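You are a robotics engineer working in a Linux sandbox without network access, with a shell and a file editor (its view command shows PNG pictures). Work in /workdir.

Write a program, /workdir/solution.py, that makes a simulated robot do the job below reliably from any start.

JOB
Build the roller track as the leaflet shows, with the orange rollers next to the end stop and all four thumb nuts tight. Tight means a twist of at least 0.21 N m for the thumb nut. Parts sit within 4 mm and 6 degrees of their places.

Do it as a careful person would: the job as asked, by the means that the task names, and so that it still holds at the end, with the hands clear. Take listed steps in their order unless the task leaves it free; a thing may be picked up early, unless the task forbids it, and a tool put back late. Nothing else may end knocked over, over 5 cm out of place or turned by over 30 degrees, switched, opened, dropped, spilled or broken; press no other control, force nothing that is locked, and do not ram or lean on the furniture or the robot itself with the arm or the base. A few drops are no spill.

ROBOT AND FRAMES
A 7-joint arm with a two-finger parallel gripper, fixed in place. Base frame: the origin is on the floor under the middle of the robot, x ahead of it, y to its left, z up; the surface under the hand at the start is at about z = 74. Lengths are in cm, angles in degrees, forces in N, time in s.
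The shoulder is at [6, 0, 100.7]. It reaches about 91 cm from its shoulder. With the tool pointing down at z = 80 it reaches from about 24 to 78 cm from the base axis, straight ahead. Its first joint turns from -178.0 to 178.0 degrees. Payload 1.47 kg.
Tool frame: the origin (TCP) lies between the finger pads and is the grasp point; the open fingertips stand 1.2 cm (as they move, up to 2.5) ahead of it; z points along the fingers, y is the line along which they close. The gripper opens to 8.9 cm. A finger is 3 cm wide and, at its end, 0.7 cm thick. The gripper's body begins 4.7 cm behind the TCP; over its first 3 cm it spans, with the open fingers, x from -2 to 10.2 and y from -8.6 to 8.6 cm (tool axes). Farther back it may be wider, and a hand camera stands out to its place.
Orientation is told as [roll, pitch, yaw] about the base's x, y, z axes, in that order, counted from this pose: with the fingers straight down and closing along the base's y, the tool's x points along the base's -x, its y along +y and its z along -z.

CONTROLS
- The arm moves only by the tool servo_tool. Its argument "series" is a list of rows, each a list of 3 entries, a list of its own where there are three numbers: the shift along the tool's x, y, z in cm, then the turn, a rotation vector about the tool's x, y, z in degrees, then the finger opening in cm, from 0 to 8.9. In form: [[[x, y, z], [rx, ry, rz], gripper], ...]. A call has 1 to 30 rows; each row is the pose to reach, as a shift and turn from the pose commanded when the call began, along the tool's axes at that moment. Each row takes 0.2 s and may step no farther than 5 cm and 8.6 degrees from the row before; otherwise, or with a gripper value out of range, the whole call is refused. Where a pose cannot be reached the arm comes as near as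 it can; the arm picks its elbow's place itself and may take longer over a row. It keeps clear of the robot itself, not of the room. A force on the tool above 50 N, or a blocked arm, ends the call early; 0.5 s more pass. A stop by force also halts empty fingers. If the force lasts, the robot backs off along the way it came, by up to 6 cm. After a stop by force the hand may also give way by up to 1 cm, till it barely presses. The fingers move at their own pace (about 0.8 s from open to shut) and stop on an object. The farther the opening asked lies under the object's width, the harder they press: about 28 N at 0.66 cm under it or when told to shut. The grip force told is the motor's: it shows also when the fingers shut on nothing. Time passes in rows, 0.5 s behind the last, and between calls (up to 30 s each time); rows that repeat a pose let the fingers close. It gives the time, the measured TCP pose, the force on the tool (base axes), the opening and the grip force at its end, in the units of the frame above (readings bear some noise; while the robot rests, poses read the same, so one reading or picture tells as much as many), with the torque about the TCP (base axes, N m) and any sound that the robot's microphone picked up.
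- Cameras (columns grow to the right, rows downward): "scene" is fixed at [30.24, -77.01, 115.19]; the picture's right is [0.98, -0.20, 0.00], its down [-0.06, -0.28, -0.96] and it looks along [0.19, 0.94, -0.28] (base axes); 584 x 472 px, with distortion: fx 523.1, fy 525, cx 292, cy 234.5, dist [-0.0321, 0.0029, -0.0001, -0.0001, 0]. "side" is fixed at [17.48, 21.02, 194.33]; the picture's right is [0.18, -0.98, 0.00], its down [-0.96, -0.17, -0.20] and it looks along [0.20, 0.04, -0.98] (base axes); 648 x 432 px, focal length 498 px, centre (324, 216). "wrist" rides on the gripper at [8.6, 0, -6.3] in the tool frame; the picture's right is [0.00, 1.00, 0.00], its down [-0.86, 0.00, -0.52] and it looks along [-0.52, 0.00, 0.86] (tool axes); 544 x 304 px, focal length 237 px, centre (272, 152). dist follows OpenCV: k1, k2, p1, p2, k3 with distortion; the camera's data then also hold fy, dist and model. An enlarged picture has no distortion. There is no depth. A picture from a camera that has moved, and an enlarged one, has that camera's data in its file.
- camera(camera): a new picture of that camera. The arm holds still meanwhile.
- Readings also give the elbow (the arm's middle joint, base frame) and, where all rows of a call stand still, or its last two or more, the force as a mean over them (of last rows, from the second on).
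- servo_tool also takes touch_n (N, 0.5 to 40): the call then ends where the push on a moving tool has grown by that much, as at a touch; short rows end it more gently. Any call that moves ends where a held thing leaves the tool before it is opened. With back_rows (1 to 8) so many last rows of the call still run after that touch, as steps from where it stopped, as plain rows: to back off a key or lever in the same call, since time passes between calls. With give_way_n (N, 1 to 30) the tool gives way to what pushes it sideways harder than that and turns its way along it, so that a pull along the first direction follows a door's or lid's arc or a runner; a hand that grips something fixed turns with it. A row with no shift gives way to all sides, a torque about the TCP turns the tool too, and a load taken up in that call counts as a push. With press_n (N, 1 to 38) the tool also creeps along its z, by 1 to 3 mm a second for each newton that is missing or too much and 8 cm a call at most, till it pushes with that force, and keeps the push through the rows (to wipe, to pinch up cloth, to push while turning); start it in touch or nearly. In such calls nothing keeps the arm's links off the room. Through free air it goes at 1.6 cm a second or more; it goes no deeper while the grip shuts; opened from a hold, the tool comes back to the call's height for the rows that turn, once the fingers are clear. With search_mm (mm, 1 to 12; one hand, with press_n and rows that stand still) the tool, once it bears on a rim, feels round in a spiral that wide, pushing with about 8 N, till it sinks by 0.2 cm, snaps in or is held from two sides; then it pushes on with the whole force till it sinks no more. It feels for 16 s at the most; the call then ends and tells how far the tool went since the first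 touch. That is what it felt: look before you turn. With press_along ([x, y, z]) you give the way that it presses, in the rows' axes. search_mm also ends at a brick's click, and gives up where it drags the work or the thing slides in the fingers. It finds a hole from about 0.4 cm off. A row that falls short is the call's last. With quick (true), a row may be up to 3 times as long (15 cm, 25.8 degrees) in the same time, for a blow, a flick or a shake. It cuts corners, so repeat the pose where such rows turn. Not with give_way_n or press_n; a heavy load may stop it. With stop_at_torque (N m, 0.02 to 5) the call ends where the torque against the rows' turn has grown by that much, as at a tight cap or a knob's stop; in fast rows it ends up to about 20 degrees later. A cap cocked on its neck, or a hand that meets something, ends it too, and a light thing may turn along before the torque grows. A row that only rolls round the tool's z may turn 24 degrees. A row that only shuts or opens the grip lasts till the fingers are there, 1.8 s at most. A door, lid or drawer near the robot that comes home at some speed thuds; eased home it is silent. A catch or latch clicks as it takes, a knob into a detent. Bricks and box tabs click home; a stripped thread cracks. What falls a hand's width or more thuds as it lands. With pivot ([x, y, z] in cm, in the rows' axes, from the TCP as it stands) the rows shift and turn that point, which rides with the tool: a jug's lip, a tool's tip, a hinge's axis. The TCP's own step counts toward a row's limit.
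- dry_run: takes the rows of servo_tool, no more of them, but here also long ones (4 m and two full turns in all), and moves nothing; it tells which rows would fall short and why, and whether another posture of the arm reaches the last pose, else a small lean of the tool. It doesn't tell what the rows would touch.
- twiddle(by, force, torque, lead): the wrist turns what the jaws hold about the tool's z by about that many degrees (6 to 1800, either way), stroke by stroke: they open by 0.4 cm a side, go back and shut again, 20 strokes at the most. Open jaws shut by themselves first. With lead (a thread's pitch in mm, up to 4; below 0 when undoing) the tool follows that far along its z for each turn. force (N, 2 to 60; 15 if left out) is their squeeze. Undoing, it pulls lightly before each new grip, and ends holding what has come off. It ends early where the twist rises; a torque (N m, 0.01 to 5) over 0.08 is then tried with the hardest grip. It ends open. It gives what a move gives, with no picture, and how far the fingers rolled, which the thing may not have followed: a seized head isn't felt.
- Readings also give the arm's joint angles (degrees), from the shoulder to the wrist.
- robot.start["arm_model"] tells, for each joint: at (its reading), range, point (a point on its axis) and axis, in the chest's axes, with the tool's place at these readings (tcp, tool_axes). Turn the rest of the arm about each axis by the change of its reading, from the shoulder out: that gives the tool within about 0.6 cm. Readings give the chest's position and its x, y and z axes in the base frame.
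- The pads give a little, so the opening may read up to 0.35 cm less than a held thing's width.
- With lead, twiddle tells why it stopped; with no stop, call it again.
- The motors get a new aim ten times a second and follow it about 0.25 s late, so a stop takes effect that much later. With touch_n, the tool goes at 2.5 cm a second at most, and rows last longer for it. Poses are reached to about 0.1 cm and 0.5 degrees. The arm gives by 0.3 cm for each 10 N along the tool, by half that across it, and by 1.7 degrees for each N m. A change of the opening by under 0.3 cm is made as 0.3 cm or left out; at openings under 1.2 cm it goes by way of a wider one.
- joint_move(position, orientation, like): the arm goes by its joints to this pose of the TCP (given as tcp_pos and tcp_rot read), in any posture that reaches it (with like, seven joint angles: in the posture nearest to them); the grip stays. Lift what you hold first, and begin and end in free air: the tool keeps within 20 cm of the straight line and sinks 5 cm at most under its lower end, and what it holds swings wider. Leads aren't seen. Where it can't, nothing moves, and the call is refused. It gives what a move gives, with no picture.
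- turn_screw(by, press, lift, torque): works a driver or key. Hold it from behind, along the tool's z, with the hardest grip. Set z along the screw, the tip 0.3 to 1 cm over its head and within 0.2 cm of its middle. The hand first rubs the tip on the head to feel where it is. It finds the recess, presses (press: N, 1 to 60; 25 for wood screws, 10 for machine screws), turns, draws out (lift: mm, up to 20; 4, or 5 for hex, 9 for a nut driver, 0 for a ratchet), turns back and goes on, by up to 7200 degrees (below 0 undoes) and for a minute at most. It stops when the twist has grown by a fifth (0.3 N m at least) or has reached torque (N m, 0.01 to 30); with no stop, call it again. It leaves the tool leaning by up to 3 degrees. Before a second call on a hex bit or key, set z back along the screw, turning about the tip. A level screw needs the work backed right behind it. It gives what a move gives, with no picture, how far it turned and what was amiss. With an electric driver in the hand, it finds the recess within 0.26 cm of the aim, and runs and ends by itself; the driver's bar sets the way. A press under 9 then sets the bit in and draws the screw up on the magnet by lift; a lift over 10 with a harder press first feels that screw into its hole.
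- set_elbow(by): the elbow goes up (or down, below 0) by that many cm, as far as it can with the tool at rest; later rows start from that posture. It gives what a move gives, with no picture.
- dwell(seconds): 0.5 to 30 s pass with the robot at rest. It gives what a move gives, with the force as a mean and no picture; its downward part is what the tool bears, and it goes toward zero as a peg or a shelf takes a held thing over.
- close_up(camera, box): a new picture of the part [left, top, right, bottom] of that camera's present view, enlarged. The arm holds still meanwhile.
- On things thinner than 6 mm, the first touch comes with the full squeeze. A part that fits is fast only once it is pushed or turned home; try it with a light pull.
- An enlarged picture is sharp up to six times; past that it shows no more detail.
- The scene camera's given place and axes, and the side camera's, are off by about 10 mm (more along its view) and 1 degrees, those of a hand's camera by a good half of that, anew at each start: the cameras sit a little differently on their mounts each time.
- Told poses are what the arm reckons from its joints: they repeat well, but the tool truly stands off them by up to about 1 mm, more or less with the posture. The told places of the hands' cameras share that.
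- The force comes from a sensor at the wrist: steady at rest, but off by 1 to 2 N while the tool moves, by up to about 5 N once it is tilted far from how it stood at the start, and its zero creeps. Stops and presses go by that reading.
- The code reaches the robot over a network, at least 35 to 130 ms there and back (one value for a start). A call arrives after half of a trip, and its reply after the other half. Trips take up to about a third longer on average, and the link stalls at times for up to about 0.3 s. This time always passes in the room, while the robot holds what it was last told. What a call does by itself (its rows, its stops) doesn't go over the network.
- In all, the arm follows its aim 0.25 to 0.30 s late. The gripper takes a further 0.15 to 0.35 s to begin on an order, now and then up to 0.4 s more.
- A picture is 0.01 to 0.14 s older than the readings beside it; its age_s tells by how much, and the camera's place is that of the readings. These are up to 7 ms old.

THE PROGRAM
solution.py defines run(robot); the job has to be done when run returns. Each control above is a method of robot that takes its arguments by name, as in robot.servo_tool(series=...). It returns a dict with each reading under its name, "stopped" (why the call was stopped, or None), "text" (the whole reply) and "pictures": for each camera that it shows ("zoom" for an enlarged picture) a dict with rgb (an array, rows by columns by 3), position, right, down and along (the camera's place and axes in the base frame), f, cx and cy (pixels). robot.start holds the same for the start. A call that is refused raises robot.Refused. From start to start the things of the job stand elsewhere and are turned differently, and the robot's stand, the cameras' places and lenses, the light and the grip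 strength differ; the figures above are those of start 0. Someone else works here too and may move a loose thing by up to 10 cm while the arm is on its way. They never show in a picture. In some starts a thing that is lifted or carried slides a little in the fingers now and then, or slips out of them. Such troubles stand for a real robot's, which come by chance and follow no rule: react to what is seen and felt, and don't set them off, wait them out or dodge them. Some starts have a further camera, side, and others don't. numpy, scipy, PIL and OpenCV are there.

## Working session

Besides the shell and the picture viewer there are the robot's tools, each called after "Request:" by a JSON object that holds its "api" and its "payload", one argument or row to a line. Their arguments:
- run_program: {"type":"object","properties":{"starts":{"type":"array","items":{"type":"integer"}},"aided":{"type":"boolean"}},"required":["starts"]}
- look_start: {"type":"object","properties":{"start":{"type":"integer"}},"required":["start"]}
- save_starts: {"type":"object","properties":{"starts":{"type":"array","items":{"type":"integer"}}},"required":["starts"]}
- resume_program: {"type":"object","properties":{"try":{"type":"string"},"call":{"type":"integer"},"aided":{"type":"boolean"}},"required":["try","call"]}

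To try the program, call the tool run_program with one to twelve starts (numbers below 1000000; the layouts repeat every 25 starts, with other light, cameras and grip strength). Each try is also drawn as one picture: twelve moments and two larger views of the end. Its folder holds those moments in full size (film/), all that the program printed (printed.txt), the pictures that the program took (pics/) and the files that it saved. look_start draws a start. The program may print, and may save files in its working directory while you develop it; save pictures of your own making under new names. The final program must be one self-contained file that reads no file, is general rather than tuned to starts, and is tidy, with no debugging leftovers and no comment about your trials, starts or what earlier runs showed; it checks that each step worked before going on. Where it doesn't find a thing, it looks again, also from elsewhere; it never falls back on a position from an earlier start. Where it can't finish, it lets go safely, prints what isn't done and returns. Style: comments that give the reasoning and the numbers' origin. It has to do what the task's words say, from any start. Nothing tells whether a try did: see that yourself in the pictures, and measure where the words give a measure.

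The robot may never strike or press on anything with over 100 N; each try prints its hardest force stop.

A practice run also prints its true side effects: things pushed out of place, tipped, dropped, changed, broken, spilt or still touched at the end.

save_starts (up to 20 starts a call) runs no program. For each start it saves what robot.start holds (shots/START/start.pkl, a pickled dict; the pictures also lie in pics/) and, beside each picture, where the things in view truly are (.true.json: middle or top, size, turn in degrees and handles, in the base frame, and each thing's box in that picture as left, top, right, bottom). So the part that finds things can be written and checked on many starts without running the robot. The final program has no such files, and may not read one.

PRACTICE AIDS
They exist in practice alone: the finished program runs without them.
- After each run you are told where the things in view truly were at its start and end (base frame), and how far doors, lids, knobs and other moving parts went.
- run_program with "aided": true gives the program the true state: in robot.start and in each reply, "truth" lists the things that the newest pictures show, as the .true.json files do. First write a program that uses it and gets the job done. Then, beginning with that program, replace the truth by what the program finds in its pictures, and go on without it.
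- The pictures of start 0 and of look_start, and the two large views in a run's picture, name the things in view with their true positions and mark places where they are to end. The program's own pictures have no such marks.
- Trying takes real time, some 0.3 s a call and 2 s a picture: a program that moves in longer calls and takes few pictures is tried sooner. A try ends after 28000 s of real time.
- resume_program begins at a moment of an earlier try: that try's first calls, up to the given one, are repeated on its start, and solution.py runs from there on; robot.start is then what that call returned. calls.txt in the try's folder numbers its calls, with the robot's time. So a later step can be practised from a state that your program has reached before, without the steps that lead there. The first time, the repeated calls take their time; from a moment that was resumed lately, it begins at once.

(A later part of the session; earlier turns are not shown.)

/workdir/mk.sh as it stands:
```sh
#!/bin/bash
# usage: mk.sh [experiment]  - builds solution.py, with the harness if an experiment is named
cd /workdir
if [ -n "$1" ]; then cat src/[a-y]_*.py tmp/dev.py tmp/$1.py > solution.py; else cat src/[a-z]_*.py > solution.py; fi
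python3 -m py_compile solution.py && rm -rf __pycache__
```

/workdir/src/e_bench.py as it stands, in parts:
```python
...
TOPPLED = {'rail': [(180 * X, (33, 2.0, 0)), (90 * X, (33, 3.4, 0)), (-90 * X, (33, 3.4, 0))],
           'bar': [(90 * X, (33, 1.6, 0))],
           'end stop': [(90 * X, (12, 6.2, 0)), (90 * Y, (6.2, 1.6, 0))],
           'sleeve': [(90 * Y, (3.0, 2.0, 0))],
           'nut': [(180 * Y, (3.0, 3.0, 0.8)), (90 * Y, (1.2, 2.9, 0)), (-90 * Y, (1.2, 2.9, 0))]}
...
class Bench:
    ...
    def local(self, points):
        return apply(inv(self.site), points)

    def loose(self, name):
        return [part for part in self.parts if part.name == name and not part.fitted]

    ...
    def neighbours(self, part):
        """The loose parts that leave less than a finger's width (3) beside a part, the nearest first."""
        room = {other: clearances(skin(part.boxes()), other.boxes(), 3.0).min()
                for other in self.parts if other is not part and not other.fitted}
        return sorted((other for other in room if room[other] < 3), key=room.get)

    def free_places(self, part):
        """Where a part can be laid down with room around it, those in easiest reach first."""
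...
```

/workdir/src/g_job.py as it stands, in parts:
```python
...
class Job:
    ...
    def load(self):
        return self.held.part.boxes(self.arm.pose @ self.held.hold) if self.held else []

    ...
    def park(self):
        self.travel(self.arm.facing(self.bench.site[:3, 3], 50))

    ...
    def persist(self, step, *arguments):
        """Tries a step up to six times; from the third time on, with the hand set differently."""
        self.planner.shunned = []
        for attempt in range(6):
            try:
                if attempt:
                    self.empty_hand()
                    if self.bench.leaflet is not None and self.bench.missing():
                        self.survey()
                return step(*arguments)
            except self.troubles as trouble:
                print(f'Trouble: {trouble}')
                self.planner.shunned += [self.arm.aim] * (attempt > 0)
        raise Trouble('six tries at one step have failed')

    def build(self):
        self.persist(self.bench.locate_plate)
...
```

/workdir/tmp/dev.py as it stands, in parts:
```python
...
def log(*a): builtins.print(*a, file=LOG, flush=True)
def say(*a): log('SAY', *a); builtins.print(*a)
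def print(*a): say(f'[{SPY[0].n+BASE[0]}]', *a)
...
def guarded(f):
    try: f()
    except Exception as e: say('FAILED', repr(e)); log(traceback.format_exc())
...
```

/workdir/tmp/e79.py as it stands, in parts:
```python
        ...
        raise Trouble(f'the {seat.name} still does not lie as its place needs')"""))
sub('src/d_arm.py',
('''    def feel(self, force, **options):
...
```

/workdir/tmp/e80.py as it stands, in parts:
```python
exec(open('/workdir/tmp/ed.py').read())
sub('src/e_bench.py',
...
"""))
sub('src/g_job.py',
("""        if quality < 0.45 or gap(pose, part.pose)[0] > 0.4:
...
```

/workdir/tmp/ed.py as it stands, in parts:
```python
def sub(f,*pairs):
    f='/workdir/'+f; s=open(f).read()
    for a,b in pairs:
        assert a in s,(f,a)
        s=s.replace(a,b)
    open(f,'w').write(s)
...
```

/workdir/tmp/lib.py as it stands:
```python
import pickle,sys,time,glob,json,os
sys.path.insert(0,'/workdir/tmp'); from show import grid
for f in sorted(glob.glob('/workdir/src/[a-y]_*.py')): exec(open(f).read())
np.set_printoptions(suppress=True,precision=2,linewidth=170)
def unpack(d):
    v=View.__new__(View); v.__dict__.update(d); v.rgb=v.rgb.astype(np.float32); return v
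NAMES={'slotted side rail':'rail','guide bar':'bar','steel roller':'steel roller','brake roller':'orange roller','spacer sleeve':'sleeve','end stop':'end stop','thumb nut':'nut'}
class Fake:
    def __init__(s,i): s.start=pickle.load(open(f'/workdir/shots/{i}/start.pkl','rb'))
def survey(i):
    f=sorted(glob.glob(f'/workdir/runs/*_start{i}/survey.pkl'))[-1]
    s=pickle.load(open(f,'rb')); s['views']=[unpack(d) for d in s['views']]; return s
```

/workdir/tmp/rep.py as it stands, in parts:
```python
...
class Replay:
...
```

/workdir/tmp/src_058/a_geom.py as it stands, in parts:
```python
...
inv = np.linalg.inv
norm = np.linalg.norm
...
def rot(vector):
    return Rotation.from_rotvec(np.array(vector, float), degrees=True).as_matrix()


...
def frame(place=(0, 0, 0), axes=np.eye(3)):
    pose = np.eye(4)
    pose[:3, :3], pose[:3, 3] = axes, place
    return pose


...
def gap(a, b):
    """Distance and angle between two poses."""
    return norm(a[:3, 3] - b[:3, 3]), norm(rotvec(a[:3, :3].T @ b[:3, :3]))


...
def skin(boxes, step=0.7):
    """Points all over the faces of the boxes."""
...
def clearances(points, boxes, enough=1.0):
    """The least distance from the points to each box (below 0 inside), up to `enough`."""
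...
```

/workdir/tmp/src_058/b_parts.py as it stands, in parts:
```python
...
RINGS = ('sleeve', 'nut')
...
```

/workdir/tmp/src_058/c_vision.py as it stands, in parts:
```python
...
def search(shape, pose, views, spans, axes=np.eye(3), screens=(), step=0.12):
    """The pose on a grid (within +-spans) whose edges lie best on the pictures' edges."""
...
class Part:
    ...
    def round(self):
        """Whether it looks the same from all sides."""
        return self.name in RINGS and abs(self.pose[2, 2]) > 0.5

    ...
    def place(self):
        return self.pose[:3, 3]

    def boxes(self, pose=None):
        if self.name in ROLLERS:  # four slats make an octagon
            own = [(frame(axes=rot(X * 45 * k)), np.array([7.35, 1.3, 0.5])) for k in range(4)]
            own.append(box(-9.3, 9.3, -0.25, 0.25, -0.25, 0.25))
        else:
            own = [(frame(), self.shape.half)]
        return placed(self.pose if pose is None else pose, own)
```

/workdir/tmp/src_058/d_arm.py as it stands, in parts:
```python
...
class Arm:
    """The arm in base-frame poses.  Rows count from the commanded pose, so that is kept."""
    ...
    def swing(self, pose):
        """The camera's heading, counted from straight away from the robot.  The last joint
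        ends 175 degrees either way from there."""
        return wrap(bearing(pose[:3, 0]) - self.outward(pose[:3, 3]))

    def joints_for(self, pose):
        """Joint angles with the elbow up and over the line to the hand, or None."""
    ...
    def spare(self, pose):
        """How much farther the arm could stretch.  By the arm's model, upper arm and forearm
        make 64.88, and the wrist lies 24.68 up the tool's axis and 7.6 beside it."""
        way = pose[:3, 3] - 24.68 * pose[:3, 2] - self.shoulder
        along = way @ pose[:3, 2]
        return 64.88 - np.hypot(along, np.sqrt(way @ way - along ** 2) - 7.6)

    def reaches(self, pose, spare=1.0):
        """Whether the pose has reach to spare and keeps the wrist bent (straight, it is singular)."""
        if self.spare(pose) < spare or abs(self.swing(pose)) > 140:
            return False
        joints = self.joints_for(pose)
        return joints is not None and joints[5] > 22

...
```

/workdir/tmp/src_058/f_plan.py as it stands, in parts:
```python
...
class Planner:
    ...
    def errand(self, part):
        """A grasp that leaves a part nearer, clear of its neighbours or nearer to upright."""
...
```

```bash
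cd /workdir; cat > tmp/e81.py <<'EOF'
exec(open('/workdir/tmp/ed.py').read())
sub('src/d_arm.py',
('''        """Whether the pose has reach to spare and keeps the wrist bent (straight, it is singular)."""''',
 '''        """Whether the pose has reach to spare and a plain wrist: straight, the wrist is singular,
        and with the forearm rolled by about 90 it may flip over."""'''),
("return joints is not None and joints[5] > 22", "return joints is not None and joints[5] > 22 and abs(joints[4]) < 80"))
EOF
python3 tmp/e81.py; cat > tmp/t82.py <<'EOF'
exec(open('/workdir/tmp/rep.py').read())
r = Replay('059_start207'); job = r.job(r.states[0][1]); b, pl, arm = job.bench, job.planner, job.arm
part = b.loose('end stop')[0]; g = pl.errand(part)
for p in (g.start, g.end): print(b.local(p[:3,3]), arm.joints_for(p @ inv(g.hold)), arm.swing(p @ inv(g.hold)))
# toppled kinds, on several benches
rng = np.random.default_rng(0)
for run in ('055_start175', '055_start176', '055_start177', '055_start181'):
    r = Replay(run)
    for name, first in (('sleeve', 'sleeve'), ('nut', 'nut'), ('rail', 'rail'), ('bar', 'bar'), ('end stop', 'end stop')):
        n = [n for k, n in r.states if k == first][0]
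        for turn, _ in TOPPLED[name]:
            job = r.job(n); b, pl, arm = job.bench, job.planner, job.arm
            part = min(b.loose(name), key=lambda p: norm(p.place - arm.shoulder))
            h = rng.uniform(0, 360) if name in RINGS else part.heading
            part.pose = frame([*part.place[:2], b.level], rot(Z * h)) @ Part(name, frame(axes=rot(turn))).posture
            steps = []; t = time.time()
            for _ in range(6):
                if part.upright: break
                g = pl.errand(part)
                if g is None: steps.append('NONE'); break
                steps.append((int(gap(g.start, g.end)[0]), [int(arm.joints_for(p @ inv(g.hold))[4]) for p in (g.start, g.end)]))
                end = g.end
                if abs(end[2, :3]).max() < 0.9:  # tipped: settles further
                    cands = [end[:3,:3] @ rot(X * a) for a in range(-60, 61, 2)]
                    cands = [c for c in cands if abs(c[2]).max() > 0.9999 and abs(c[2] @ g.start[2,:3]) < 0.5]
                    end = frame(end[:3,3], cands[0])
                part.pose = end
                part.pose = frame([*part.place[:2], b.level], rot(Z * part.heading)) @ part.posture
                if name in ('sleeve', 'bar', 'end stop') and part.inverted: break
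            print(run[4:], name, turn, steps, round(time.time() - t))
EOF
python3 tmp/t82.py
```

```text
[ 18.86 -20.02   0.  ] [  5.05  16.91  -0.   134.06  -0.    29.03  32.94] -32.94410487853355
[ 20. -14.   0.] [   8.47   24.48   -0.    121.76    0.     33.77 -126.46] 126.45100295682124
start175 sleeve [ 0. 90.  0.] [(45, [0, 0]), (1, [-22, 78])] 3
start175 nut [  0. 180.   0.] [(1, [-65, 35]), (0, [-64, 35])] 3
start175 nut [ 0. 90.  0.] [(29, [0, 0]), (0, [23, -74])] 3
start175 nut [ -0. -90.  -0.] [(29, [0, 0]), (0, [23, -74])] 3
start175 rail [180.   0.   0.] [(3, [6, 36]), (5, [0, 0]), (1, [-32, 46])] 7
start175 rail [90.  0.  0.] [(9, [0, 0]), (1, [56, -26])] 3
start175 rail [-90.  -0.  -0.] [(1, [-30, 56])] 1
start175 bar [90.  0.  0.] [(7, [6, 43])] 2
start175 end stop [90.  0.  0.] [(41, [0, 0]), (5, [-33, 48]), (0, [0, 0]), (2, [57, -30])] 5
start175 end stop [ 0. 90.  0.] [(41, [0, 0]), (2, [57, -30])] 3
start176 sleeve [ 0. 90.  0.] [(13, [0, 0]), (1, [26, -70])] 2
start176 nut [  0. 180.   0.] [(1, [74, -30]), (0, [73, -30])] 2
start176 nut [ 0. 90.  0.] [(22, [0, 0]), (0, [79, -23])] 2
start176 nut [ -0. -90.  -0.] [(0, [-39, 58])] 1
start176 rail [180.   0.   0.] [(55, [2, 77]), 'NONE'] 3
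start176 rail [90.  0.  0.] ['NONE'] 2
start176 rail [-90.  -0.  -0.] ['NONE'] 2
start176 bar [90.  0.  0.] [(63, [5, 77])] 2
start176 end stop [90.  0.  0.] [(31, [0, 0]), (5, [-28, 59]), (0, [0, 0]), (2, [66, -25])] 5
start176 end stop [ 0. 90.  0.] [(31, [0, 0]), (2, [66, -25])] 2
start177 sleeve [ 0. 90.  0.] [(21, [0, 0]), (1, [25, -69])] 2
start177 nut [  0. 180.   0.] [(1, [73, -29]), (0, [72, -30])] 2
start177 nut [ 0. 90.  0.] [(0, [33, -66])] 1
start177 nut [ -0. -90.  -0.] [(30, [0, 0]), (0, [25, -69])] 2
start177 rail [180.   0.   0.] [(4, [2, 35]), 'NONE'] 5
start177 rail [90.  0.  0.] [(4, [2, 1]), (1, [55, -25])] 3
start177 rail [-90.  -0.  -0.] ['NONE'] 4
start177 bar [90.  0.  0.] [(12, [-6, 67])] 2
start177 end stop [90.  0.  0.] [(48, [0, 0]), (5, [-30, 56]), (6, [0, 0]), (2, [51, -33])] 5
start177 end stop [ 0. 90.  0.] [(43, [0, 0]), (2, [51, -33])] 2
start181 sleeve [ 0. 90.  0.] [(15, [0, 0]), (1, [32, -56])] 2
start181 nut [  0. 180.   0.] [(1, [-78, 27]), (0, [-77, 28])] 2
start181 nut [ 0. 90.  0.] [(0, [56, -39])] 1
start181 nut [ -0. -90.  -0.] [(0, [77, -28])] 1
start181 rail [180.   0.   0.] [(58, [4, 75]), 'NONE'] 3
start181 rail [90.  0.  0.] ['NONE'] 2
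start181 rail [-90.  -0.  -0.] ['NONE'] 2
start181 bar [90.  0.  0.] [(69, [0, -17])] 2
start181 end stop [90.  0.  0.] [(5, [45, -40]), (6, [0, 0]), (2, [-61, 27])] 3
start181 end stop [ 0. 90.  0.] [(2, [-41, 44])] 1
```

```bash
cd /workdir; cat > tmp/t83.py <<'EOF'
exec(open('/workdir/tmp/rep.py').read())
LIM = [80]
def reaches(self, pose, spare=1.0):
    if self.spare(pose) < spare or abs(self.swing(pose)) > 140: return False
    joints = self.joints_for(pose)
    return joints is not None and joints[5] > 22 and abs(joints[4]) < LIM[0]
Arm.reaches = reaches
for run in ('055_start176', '055_start177', '055_start181', '055_start178', '055_start182'):
    r = Replay(run)
    name = 'rail'
    n = [n for k, n in r.states if k == name][0]
    for LIM[0] in (80, 180):
        for turn, _ in TOPPLED[name][1:]:
            job = r.job(n); b, pl, arm = job.bench, job.planner, job.arm
            part = min(b.loose(name), key=lambda p: norm(p.place - arm.shoulder))
            part.pose = frame([*part.place[:2], b.level], rot(Z * part.heading)) @ Part(name, frame(axes=rot(turn))).posture
            t = time.time(); g = pl.errand(part)
            print(run[4:], LIM, turn, b.local(part.place), g and (int(gap(g.start, g.end)[0]), [int(arm.joints_for(p @ inv(g.hold))[4]) for p in (g.start, g.end)]), len(b.free_places(part)), [(o.name, round(clearances(skin(part.boxes()), o.boxes(), 3.0).min(), 1)) for o in b.neighbours(part)], round(time.time() - t))
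EOF
python3 tmp/t83.py
```

```text
start176 [80] [90.  0.  0.] [-27.66  -8.69   0.2 ] None 68 [('rail', np.float64(1.1))] 4
start176 [80] [-90.  -0.  -0.] [-27.66  -8.69   0.2 ] None 68 [('rail', np.float64(1.1))] 4
start176 [180] [90.  0.  0.] [-27.66  -8.69   0.2 ] (61, [0, 0]) 68 [('rail', np.float64(1.1))] 2
start176 [180] [-90.  -0.  -0.] [-27.66  -8.69   0.2 ] (61, [0, 0]) 68 [('rail', np.float64(1.1))] 3
start177 [80] [90.  0.  0.] [-23.51  -5.33   0.2 ] (4, [2, 1]) 28 [('rail', np.float64(1.7))] 3
start177 [80] [-90.  -0.  -0.] [-23.51  -5.33   0.2 ] None 28 [('rail', np.float64(1.7))] 5
start177 [180] [90.  0.  0.] [-23.51  -5.33   0.2 ] (4, [2, 1]) 28 [('rail', np.float64(1.7))] 3
start177 [180] [-90.  -0.  -0.] [-23.51  -5.33   0.2 ] None 28 [('rail', np.float64(1.7))] 5
start181 [80] [90.  0.  0.] [-24.59  -9.04   0.2 ] None 38 [('sleeve', np.float64(2.4))] 3
start181 [80] [-90.  -0.  -0.] [-24.59  -9.04   0.2 ] None 38 [('sleeve', np.float64(2.4))] 3
start181 [180] [90.  0.  0.] [-24.59  -9.04   0.2 ] (58, [0, 0]) 38 [('sleeve', np.float64(2.4))] 3
start181 [180] [-90.  -0.  -0.] [-24.59  -9.04   0.2 ] (58, [0, 0]) 38 [('sleeve', np.float64(2.4))] 3
start178 [80] [90.  0.  0.] [-23.61  -2.35   0.2 ] None 32 [('rail', np.float64(1.8))] 3
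start178 [80] [-90.  -0.  -0.] [-23.61  -2.35   0.2 ] None 32 [('rail', np.float64(1.8))] 3
start178 [180] [90.  0.  0.] [-23.61  -2.35   0.2 ] (55, [0, 0]) 32 [('rail', np.float64(1.8))] 3
start178 [180] [-90.  -0.  -0.] [-23.61  -2.35   0.2 ] (55, [0, 0]) 32 [('rail', np.float64(1.8))] 3
start182 [80] [90.  0.  0.] [-25.33  -8.69   0.2 ] None 30 [('bar', np.float64(2.1)), ('nut', np.float64(2.8))] 6
start182 [80] [-90.  -0.  -0.] [-25.33  -8.69   0.2 ] (3, [0, 0]) 30 [('bar', np.float64(2.1)), ('nut', np.float64(2.8))] 3
start182 [180] [90.  0.  0.] [-25.33  -8.69   0.2 ] (21, [0, 0]) 30 [('bar', np.float64(2.1)), ('nut', np.float64(2.8))] 8
start182 [180] [-90.  -0.  -0.] [-25.33  -8.69   0.2 ] (3, [0, 0]) 30 [('bar', np.float64(2.1)), ('nut', np.float64(2.8))] 4
```

```bash
cd /workdir; cat > tmp/t84.py <<'EOF'
import glob,re
for f in sorted(glob.glob('runs/0[2345]*_start*/log.txt')):
    L=open(f).read().split('\n'); e=None
    for k,l in enumerate(L):
        if l.startswith('ERRAND') and 'None' not in l:
            nums=re.findall(r'array\(\[(.*?)\]\)',l)
            if len(nums)==2:
                a,b=[[float(v) for v in n.split(',')] for n in nums]
                if abs(a[0]-b[0])+abs(a[1]-b[1])<0.1:
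                    Js=[re.search(r'J(\[.*?\])',m)[1] for m in L[k:k+16] if m.startswith('  #') and 'J[' in m and 'touch_n' in m][:2]
                    print(f[5:-8],l.split('(')[0][7:],a[:2],*Js)
EOF
python3 tmp/t84.py | cut -c1-150; cat >> tmp/t83.py <<'EOF'
EOF
sed -i 's/for LIM\[0\] in (80, 180)/for LIM[0] in (90, 100, 180)/; s/len(b.free_places(part)), .*round(time.time() - t))/(q := g and (g if gap(g.start, g.end)[0] < 1.5 else pl.quarter_turn(part, g.seat.pose))) and [arm.joints_for(p @ inv(q.hold)).astype(int).tolist() for p in (q.start, q.end)])/' tmp/t83.py; python3 tmp/t83.py
```

```text
034_start36 nut  [2.49, -17.78] [-27, 23, -14, 124, 36, 64, 24]
034_start36 nut  [1.54, -17.64] [-100, -54, 112, 151, -6, 22, 112]
034_start36 nut  [23.99, -19.87] [-34, 22, -1, 136, -107, 44, 154] [-59, 49, 0, 79, 18, 85, 24]
034_start36 nut  [23.84, -19.67] [-59, 23, 26, 138, -111, 53, 151] [-75, 50, 23, 81, 2, 82, 34]
036_start34 sleeve  [26.4, -27.01] [-47, 27, -24, 132, 87, 63, -152] [-20, 38, -18, 103, -17, 66, -39]
036_start34 sleeve  [-27.02, -11.02] [-78, -80, 108, 150, -23, -45, 101] [-136, -65, 131, 68, 45, 103, -5]
036_start34 sleeve  [21.92, -25.74] [46, -62, -118, 159, -6, -28, -79] [0, 51, -45, 95, 16, 79, -39]
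036_start34 nut  [-33.62, -8.92] [10, 32, 31, 128, -110, 56, 145] [2, 62, 29, 62, -4, 90, 39]
036_start34 nut  [-33.63, -8.93] [28, 30, 16, 124, -96, 55, 146] [-1, 56, 27, 73, 2, 81, 43]
042_start80 rail  [-42.07, -22.96] [31, 22, 32, 141, -106, 57, 153] [35, 41, -2, 89, 20, 82, 24]
043_start101 rail  [32.04, -22.97] [-42, 30, -21, 132, 111, 63, -156] [-18, 48, -24, 80, 1, 77, -38]
043_start104 rail  [-26.04, -5.02] [56, 74, -47, 63, -2, 81, 117] [3, 37, -5, 99, 49, 56, 56]
043_start108 rail  [41.99, -17.1] [-50, 34, -15, 122, 106, 61, -151] [-22, 58, -27, 64, 4, 83, -43]
044_start100 rail  [-29.92, -5.06]
044_start100 rail  [-29.96, -4.96] [58, 28, 10, 114, -7, 39, 27] [57, 28, 10, 114, -8, 39, 28]
044_start100 rail  [-29.88, -5.05] [36, 31, 12, 118, 59, 48, -136]
044_start100 rail  [-29.86, -5.06] [60, 32, -14, 117, 70, 58, -140]
044_start100 rail  [-29.87, -5.06] [53, 31, -6, 117, 67, 55, -139]
044_start100 rail  [-29.88, -4.96] [41, 31, 7, 117, 62, 50, -136]
044_start101 rail  [31.99, -23.0] [-39, 30, -23, 132, 111, 64, -155] [-16, 49, -27, 80, 3, 77, -39]
044_start101 rail  [25.97, -22.96] [-28, 18, -22, 141, 107, 40, -146]
044_start101 rail  [26.03, -22.83] [57, -57, -105, 146, 50, -15, -120]
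044_start101 rail  [26.11, -22.71] [57, -61, -102, 143, 63, -18, -135]
044_start101 rail  [26.31, -22.63] [-2, 25, -49, 141, 110, 51, -142]
044_start101 rail  [26.33, -22.6] [58, -55, -107, 147, 40, -14, -111]
044_start106 rail  [32.11, -22.88] [-11, 34, -46, 141, 120, 74, -153] [-12, 43, -25, 89, 2, 74, -35]
045_start101 rail  [31.99, -22.98] [-37, 31, -26, 132, 112, 65, -154] [-25, 46, -13, 80, -7, 77, -33]
053_start152 rail  [-19.96, -7.95] [-22, 47, 12, 98, 56, 69, -140] [25, 38, -3, 95, -27, 61, -52]
054_start152 sleeve  [-39.98, -23.0] [43, 62, 18, 65, -42, 106, 157] [-9, 26, 40, 133, 59, 18, 60]
056_start186 rail  [-29.56, 0.78] [27, 54, 11, 75, -44, 86, 143] [-28, 38, 33, 111, 37, 44, 60]
058_start200 end stop  [12.8, -19.27] [109, -38, -139, 162, -53, -28, -33]
058_start202 end stop  [21.36, -18.58] [71, -54, -135, 142, -47, -24, -35] [130, -64, -128, 55, -52, 114, -8]
058_start202 end stop  [21.99, -22.7] [8, 10, -32, 140, -98, 37, 142] [-31, 56, -30, 67, 37, 98, 14]
058_start203 end stop  [17.1, -17.55] [10, 29, -1, 120, -63, 53, 141] [-28, 38, -2, 89, 35, 86, 39]
058_start203 end stop  [27.99, -22.94] [1, 14, -9, 129, -63, 51, 130]
059_start200 end stop  [13.42, -19.35] [-46, 39, 14, 156, -67, -49, -20] [-24, 43, 57, 98, -40, 98, 1]
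059_start200 end stop  [24.03, -16.98] [25, 11, -39, 140, 98, 50, -139] [28, 53, -22, 71, -2, 88, -34]
059_start201 end stop  [6.03, -17.04] [75, -49, -112, 148, -162, 23, 103] [142, -64, -124, 63, -40, 119, 14]
059_start201 end stop  [6.05, -16.87] [-7, 22, 21, 122, -63, 74, 144] [-37, 30, 7, 109, 31, 64, 41]
059_start204 end stop  [9.95, -17.07] [-43, 55, -4, 72, 33, 90, -148] [-4, 15, -9, 127, -61, 48, -55]
059_start204 end stop  [11.99, -19.95] [-1, 12, -13, 132, -67, 46, 129] [-38, 50, -15, 77, 37, 93, 28]
059_start205 end stop  [14.49, -18.95] [-24, 51, -35, 89, 49, 95, -164] [-8, 5, -5, 140, -66, 48, -50]
059_start205 end stop  [-42.02, -19.93] [126, -47, -102, 144, -6, 9, -70] [79, 63, -40, 65, 6, 95, -46]
059_start206 end stop  [15.51, -17.3] [75, -72, -111, 118, -29, 50, -90] [147, -30, -140, 109, -56, 84, -34]
059_start206 end stop  [21.97, -17.1] [-37, 22, 38, 126, -78, 71, 141] [-53, 41, 16, 92, 18, 73, 42]
059_start207 end stop  [18.82, -20.05] [20, 33, 19, 150, 66, -56, -3] [30, 32, 9, 151, 66, -51, 0]
059_start207 end stop  [18.97, -20.03] [28, 32, 11, 151, 66, -52, 0] [30, 32, 9, 151, 66, -52, 0]
059_start207 end stop  [18.91, -20.14] [33, 31, 7, 152, 65, -50, 2] [30, 32, 10, 152, 65, -52, 1]
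059_start207 end stop  [19.0, -20.2] [30, 32, 9, 152, 65, -52, 1] [30, 32, 9, 152, 65, -52, 1]
059_start207 end stop  [19.08, -20.23] [30, 31, 9, 152, 65, -52, 1] [30, 31, 10, 152, 66, -52, 0]
059_start207 end stop  [19.0, -20.17]
start176 [90] [90.  0.  0.] [-27.66  -8.69   0.2 ] (69, [0, 0]) [[-87, 38, 23, 117, 89, 42, -150], [-37, 57, -3, 59, -14, 85, -36]]
start176 [90] [-90.  -0.  -0.] [-27.66  -8.69   0.2 ] (69, [0, 0]) [[-87, 38, 23, 117, 89, 42, -150], [-37, 57, -3, 59, -14, 85, -36]]
start176 [100] [90.  0.  0.] [-27.66  -8.69   0.2 ] (65, [0, 0]) [[-82, 33, 19, 124, 97, 44, -155], [-35, 50, -2, 71, -14, 81, -32]]
start176 [100] [-90.  -0.  -0.] [-27.66  -8.69   0.2 ] (65, [0, 0]) [[-82, 33, 19, 124, 97, 44, -155], [-35, 50, -2, 71, -14, 81, -32]]
start176 [180] [90.  0.  0.] [-27.66  -8.69   0.2 ] (61, [0, 0]) [[-76, 29, 15, 131, 104, 47, -159], [-32, 44, -2, 80, -14, 78, -29]]
start176 [180] [-90.  -0.  -0.] [-27.66  -8.69   0.2 ] (61, [0, 0]) [[-76, 29, 15, 131, 104, 47, -159], [-32, 44, -2, 80, -14, 78, -29]]
start177 [90] [90.  0.  0.] [-23.51  -5.33   0.2 ] (4, [2, 1]) [[-23, 47, 13, 98, 55, 67, -140], [27, 37, -5, 94, -25, 61, -52]]
start177 [90] [-90.  -0.  -0.] [-23.51  -5.33   0.2 ] None None
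start177 [100] [90.  0.  0.] [-23.51  -5.33   0.2 ] (4, [2, 1]) [[-23, 47, 13, 98, 55, 67, -140], [27, 37, -5, 94, -25, 61, -52]]
start177 [100] [-90.  -0.  -0.] [-23.51  -5.33   0.2 ] None None
start177 [180] [90.  0.  0.] [-23.51  -5.33   0.2 ] (4, [2, 1]) [[-23, 47, 13, 98, 55, 67, -140], [27, 37, -5, 94, -25, 61, -52]]
start177 [180] [-90.  -0.  -0.] [-23.51  -5.33   0.2 ] None None
start181 [90] [90.  0.  0.] [-24.59  -9.04   0.2 ] None None
start181 [90] [-90.  -0.  -0.] [-24.59  -9.04   0.2 ] None None
start181 [100] [90.  0.  0.] [-24.59  -9.04   0.2 ] (64, [0, 0]) [[-77, 27, 19, 128, 98, 36, -151], [-31, 54, -3, 65, -16, 91, -29]]
start181 [100] [-90.  -0.  -0.] [-24.59  -9.04   0.2 ] (64, [0, 0]) [[-77, 27, 19, 128, 98, 36, -151], [-31, 54, -3, 65, -16, 91, -29]]
start181 [180] [90.  0.  0.] [-24.59  -9.04   0.2 ] (58, [0, 0]) [[-67, 24, 9, 139, 111, 50, -164], [-29, 39, -1, 88, -13, 76, -25]]
start181 [180] [-90.  -0.  -0.] [-24.59  -9.04   0.2 ] (58, [0, 0]) [[-67, 24, 9, 139, 111, 50, -164], [-29, 39, -1, 88, -13, 76, -25]]
start178 [90] [90.  0.  0.] [-23.61  -2.35   0.2 ] None None
start178 [90] [-90.  -0.  -0.] [-23.61  -2.35   0.2 ] None None
start178 [100] [90.  0.  0.] [-23.61  -2.35   0.2 ] None None
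start178 [100] [-90.  -0.  -0.] [-23.61  -2.35   0.2 ] None None
start178 [180] [90.  0.  0.] [-23.61  -2.35   0.2 ] (55, [0, 0]) [[-48, 17, 10, 142, 130, 37, -164], [-18, 49, -1, 73, -10, 91, -17]]
start178 [180] [-90.  -0.  -0.] [-23.61  -2.35   0.2 ] (55, [0, 0]) [[-48, 17, 10, 142, 130, 37, -164], [-18, 49, -1, 73, -10, 91, -17]]
start182 [90] [90.  0.  0.] [-25.33  -8.69   0.2 ] (20, [0, 0]) [[71, 52, 3, 79, 21, 97, -157], [101, 6, -4, 146, -83, 27, -50]]
start182 [90] [-90.  -0.  -0.] [-25.33  -8.69   0.2 ] (3, [0, 0]) [[88, 54, -7, 78, -34, 86, 141], [40, 24, 10, 120, 48, 44, 55]]
start182 [100] [90.  0.  0.] [-25.33  -8.69   0.2 ] (21, [0, 0]) [[115, 17, -3, 144, -98, 47, 157], [77, 35, 2, 98, 18, 77, 25]]
start182 [100] [-90.  -0.  -0.] [-25.33  -8.69   0.2 ] (3, [0, 0]) [[88, 54, -7, 78, -34, 86, 141], [40, 24, 10, 120, 48, 44, 55]]
start182 [180] [90.  0.  0.] [-25.33  -8.69   0.2 ] (21, [0, 0]) [[115, 17, -3, 144, -98, 47, 157], [77, 35, 2, 98, 18, 77, 25]]
start182 [180] [-90.  -0.  -0.] [-25.33  -8.69   0.2 ] (3, [0, 0]) [[88, 54, -7, 78, -34, 86, 141], [40, 24, 10, 120, 48, 44, 55]]
```

```bash
cd /workdir; cp tmp/src_058/d_arm.py src/d_arm.py; cat > tmp/e82.py <<'EOF'
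exec(open('/workdir/tmp/ed.py').read())
sub('src/g_job.py',
("""                print(f'Trouble: {trouble}')
                self.planner.shunned += [self.arm.aim] * (attempt > 0)
""", """                print(f'Trouble: {trouble}')
                grasp = self.held
                if attempt:
                    self.planner.shunned += [grasp.taken, grasp.end @ inv(grasp.hold)] if grasp else [self.arm.aim]
"""))
EOF
python3 tmp/e82.py; cat > tmp/x8.py <<'EOF'
def run(robot):
    job = load(robot, '/workdir/runs/059_start207/state_STATE.pkl')
    def go():
        job.persist(job.complete, job.bench.seats[8]); say('IN')
    guarded(go); job.park()
EOF
n=$(grep -m1 STATE runs/059_start207/log.txt | cut -d' ' -f2); echo $n; sed -i "s/STATE/$n/" tmp/x8.py; ./mk.sh x8
```

```text
129
```

Request:
{"api": "resume_program", "payload": {
  "try": "059_start207",
  "call": 129,
  "aided": true
}}

```text
start 207: the program ran to its end; ended at 655 s after 206 calls; force stops 0; side effects: none; picture: runs/060_start207/film.png
truly, at the start (base frame, cm): slotted side rail middle [18.0, 66.9, 75.8], turned 48.0 degrees; guide bar middle [25.6, 51.6, 74.8], turned 38.0 degrees; slotted side rail middle [27.2, 43.2, 75.8], turned 47.0 degrees; guide bar middle [25.7, 62.9, 74.8], turned 45.0 degrees; steel roller middle [67.8, -11.0, 76.2], turned 0.0 degrees; steel roller middle [72.7, -1.4, 76.2], turned 0.0 degrees; steel roller middle [75.2, 3.4, 76.2], turned 0.0 degrees; steel roller middle [80.2, 13.0, 76.2], turned 0.0 degrees; brake roller middle [70.3, -6.2, 76.2], turned 0.0 degrees; brake roller middle [77.7, 8.2, 76.2], turned 0.0 degrees; spacer sleeve middle [45.5, 14.6, 75.5], turned -28.0 degrees; spacer sleeve middle [29.5, 28.9, 75.5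], turned -52.0 degrees; spacer sleeve middle [40.4, 21.6, 75.5], turned -167.0 degrees; spacer sleeve middle [64.0, 14.5, 75.5], turned -33.0 degrees; end stop middle [50.8, 5.0, 77.1], turned 63.0 degrees; thumb nut middle [28.7, 35.1, 74.8], turned -144.0 degrees
truly, at the end (base frame, cm): slotted side rail middle [18.0, 66.9, 75.8], turned 48.0 degrees; guide bar middle [25.6, 51.6, 74.8], turned 38.0 degrees; slotted side rail middle [27.2, 43.2, 75.8], turned 47.0 degrees; guide bar middle [25.7, 62.9, 74.8], turned 45.0 degrees; steel roller middle [67.8, -11.0, 76.2], turned 0.0 degrees; steel roller middle [72.7, -1.4, 76.2], turned 0.0 degrees; steel roller middle [75.2, 3.4, 76.2], turned 0.0 degrees; steel roller middle [80.2, 13.0, 76.2], turned 0.0 degrees; brake roller middle [70.3, -6.2, 76.2], turned 0.0 degrees; brake roller middle [77.7, 8.2, 76.2], turned 0.0 degrees; spacer sleeve middle [45.5, 14.6, 75.5], turned -28.0 degrees; spacer sleeve middle [29.5, 28.9, 75.5], turned -52.0 degrees; spacer sleeve middle [40.4, 21.6, 75.5], turned -167.0 degrees; spacer sleeve middle [64.0, 14.5, 75.5], turned -33.0 degrees; end stop middle [61.8, 20.8, 77.9], turned 135.0 degrees; thumb nut middle [28.7, 35.1, 74.8], turned -144.0 degrees
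[144] Trouble: the arm fell short
[163] Trouble: the arm fell short
[182] Trouble: the arm fell short
[201] Trouble: the arm fell short
[229] Trouble: the end stop is no longer where it was
FALLEN none cpu10 [(array([ 17.9 , -21.87,  -0.07]), -139.0, 90)]
IN
```

```bash
cd /workdir; awk '/\[201\] Trouble/{f=1} f' runs/060_start207/log.txt | grep -v "close\|STATE" | cut -c1-230 | head -30; ls runs/060_start207/ov_02[23]*
```

```text
SAY [201] Trouble: the arm fell short
  #202 t366 servo 25  p[ 19.42 -20.07  19.64] F[0.3, -0.1, -1.2] M[0.02, 0.02, 0.01] w6.19 g27.6 J[-11, 50, 23, 57, 175, -95, -145] out of reach, approached as far as the arm can: row 1 (row 1: joint 5, 6 at its end (1 is at the s
  #203 t369 servo 16  p[ 14.55 -21.65   4.45] F[0.3, -0.7, -1.2] M[0.08, 0.05, 0.06] w6.19 g28.1 J[30, 26, 10, 152, 70, -49, -5] 
  #204 t373 servo 15 {'touch_n': 4} p[ 14.62 -21.52   1.98] F[0.1, -0.9, 0.2] M[0.14, 0.06, 0.08] w6.19 g27.6 J[30, 32, 9, 151, 65, -51, 1] stopped in row 15: the force on the tool changed by as much as was asked
  #205 t375 servo 4  p[ 14.52 -21.58   1.96] F[0.4, -0.5, 0.1] M[0.06, 0.04, 0.04] w6.84 g0.0 J[30, 32, 9, 151, 66, -52, 0] 
  #206 t377 servo 7  p[ 11.81 -22.47   4.72] F[0.4, -0.4, -0.1] M[0.04, 0.01, 0.03] w6.84 g0.1 J[33, 25, 12, 154, 75, -51, -4] 
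==== end stop [15.   0.   3.1]
  #207 t383 servo 25  p[ 20.4  -24.    16.95] F[0.4, -0.5, 0.1] M[0.07, 0.03, 0.06] w2.83 g0.2 J[4, -10, -16, 140, 39, 46, -100] 
RECOGNISE 19 cpu4.4
PLAN end stop at [ 19.06 -20.26   0.  ] p0 tip[ 0.   -1.01  0.  ] r90/90 sw-32/126 o7.4 cpu0.3
ERRAND end stop (np.float64(0.0), np.float64(0.0), array([ 19.06, -20.26,   0.  ]), array([ 20., -14.,   0.])) cpu2.3
  #212 t396 servo 27  p[ 18.96 -20.27   5.5 ] F[0.6, -0.5, 0.1] M[0.07, 0.06, 0.02] w7.35 g0.0 J[-7, 11, 12, 134, -4, 36, 35] 
MEASURE end stop loose [-0.04  0.    0.07] [0.   0.08 0.  ] q0.56 TRUE[ 0.14 -0.02 -0.07] yaw90.0 tilt90
  #214 t398 servo 4  p[ 19.15 -20.19   5.02] F[0.2, -0.7, 0.0] M[0.1, 0.01, 0.02] w7.35 g0.1 J[-7, 12, 12, 133, -4, 35, 35] 
  #215 t401 servo 12 {'touch_n': 5} p[ 19.09 -20.24   1.48] F[0.4, -0.5, 0.1] M[0.07, 0.04, 0.03] w7.35 g0.0 J[-6, 17, 10, 134, -6, 29, 36] 
  #216 t403 servo 4  p[ 19.1  -20.24   1.5 ] F[0.1, -0.4, 0.2] M[0.03, 0.03, 0.02] w6.19 g28.1 J[-6, 17, 10, 134, -6, 29, 36] 
INSPECT end stop [-0.04 -0.14 -0.03] [ 0.02 -0.11  0.27] q0.98 TRUE[ 0.15 -0.01 -0.11] yaw-136.0 tilt90
  #218 t410 servo 30  p[ 19.78 -15.33  13.04] F[0.3, -0.4, -1.2] M[0.06, 0.02, 0.02] w6.19 g27.4 J[-10, 10, 19, 120, -4, 50, -90] 
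  #219 t413 servo 15  p[ 20.01 -14.07   4.02] F[0.6, -0.4, -1.2] M[0.05, 0.07, 0.01] w6.19 g27.8 J[-13, 23, 22, 122, -14, 38, -116] 
  #220 t416 servo 15 {'touch_n': 4} p[ 20.02 -13.98   1.76] F[0.5, -0.4, 0.2] M[0.09, 0.09, 0.02] w6.19 g27.8 J[-12, 26, 21, 121, -16, 35, -115] stopped in row 13: the force on the tool changed by as much as was asked
  #221 t418 servo 4  p[ 20.02 -13.98   1.76] F[0.3, -0.5, -0.1] M[0.07, 0.02, 0.02] w6.84 g0.1 J[-12, 26, 21, 121, -16, 35, -115] 
  #222 t420 servo 7  p[ 20.   -13.98   5.75] F[0.3, -0.6, -0.3] M[0.07, 0.04, 0.02] w6.84 g0.0 J[-14, 21, 23, 121, -12, 40, -118] 
  #223 t426 servo 27  p[ 20.01 -18.05  17.22] F[0.5, -0.6, -0.1] M[0.09, 0.04, 0.08] w2.83 g0.0 J[-21, -8, 20, 140, 48, 33, -82] 
RECOGNISE 19 cpu4.5
ERRAND end stop (np.float64(0.0), np.float64(0.0), array([ 19.83, -14.08,   0.  ]), array([ 19.83, -14.08,   5.7 ])) cpu1.9
  #228 t439 servo 25  p[ 27.5  -14.09   4.77] F[0.3, -0.3, -0.3] M[0.05, 0.04, 0.01] w7.35 g0.0 J[-18, 62, 17, 58, 13, 98, -142] 
MEASURE end stop loose [ 0.01  0.   -0.11] [ 0.   -2.63  0.  ] q0.05 TRUE[-6.87 -4.14 -0.07] yaw-139.0 tilt90
SAY [229] Trouble: the end stop is no longer where it was
  #230 t441 servo 4  p[ 27.49 -14.09   4.77] F[0.2, -0.4, -0.4] M[0.06, 0.04, 0.0] w7.96 g0.0 J[-18, 62, 17, 58, 13, 98, -142] 
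  #231 t443 servo 7  p[ 30.39 -14.13   7.55] F[0.4, -0.4, -0.2] M[0.05, 0.04, 0.01] w7.96 g0.1 J[-17, 70, 18, 38, 12, 110, -140] 
runs/060_start207/ov_0229_hover.jpg
```

```bash
cd /workdir; ./mk.sh x9
```

```text
(no output)
```

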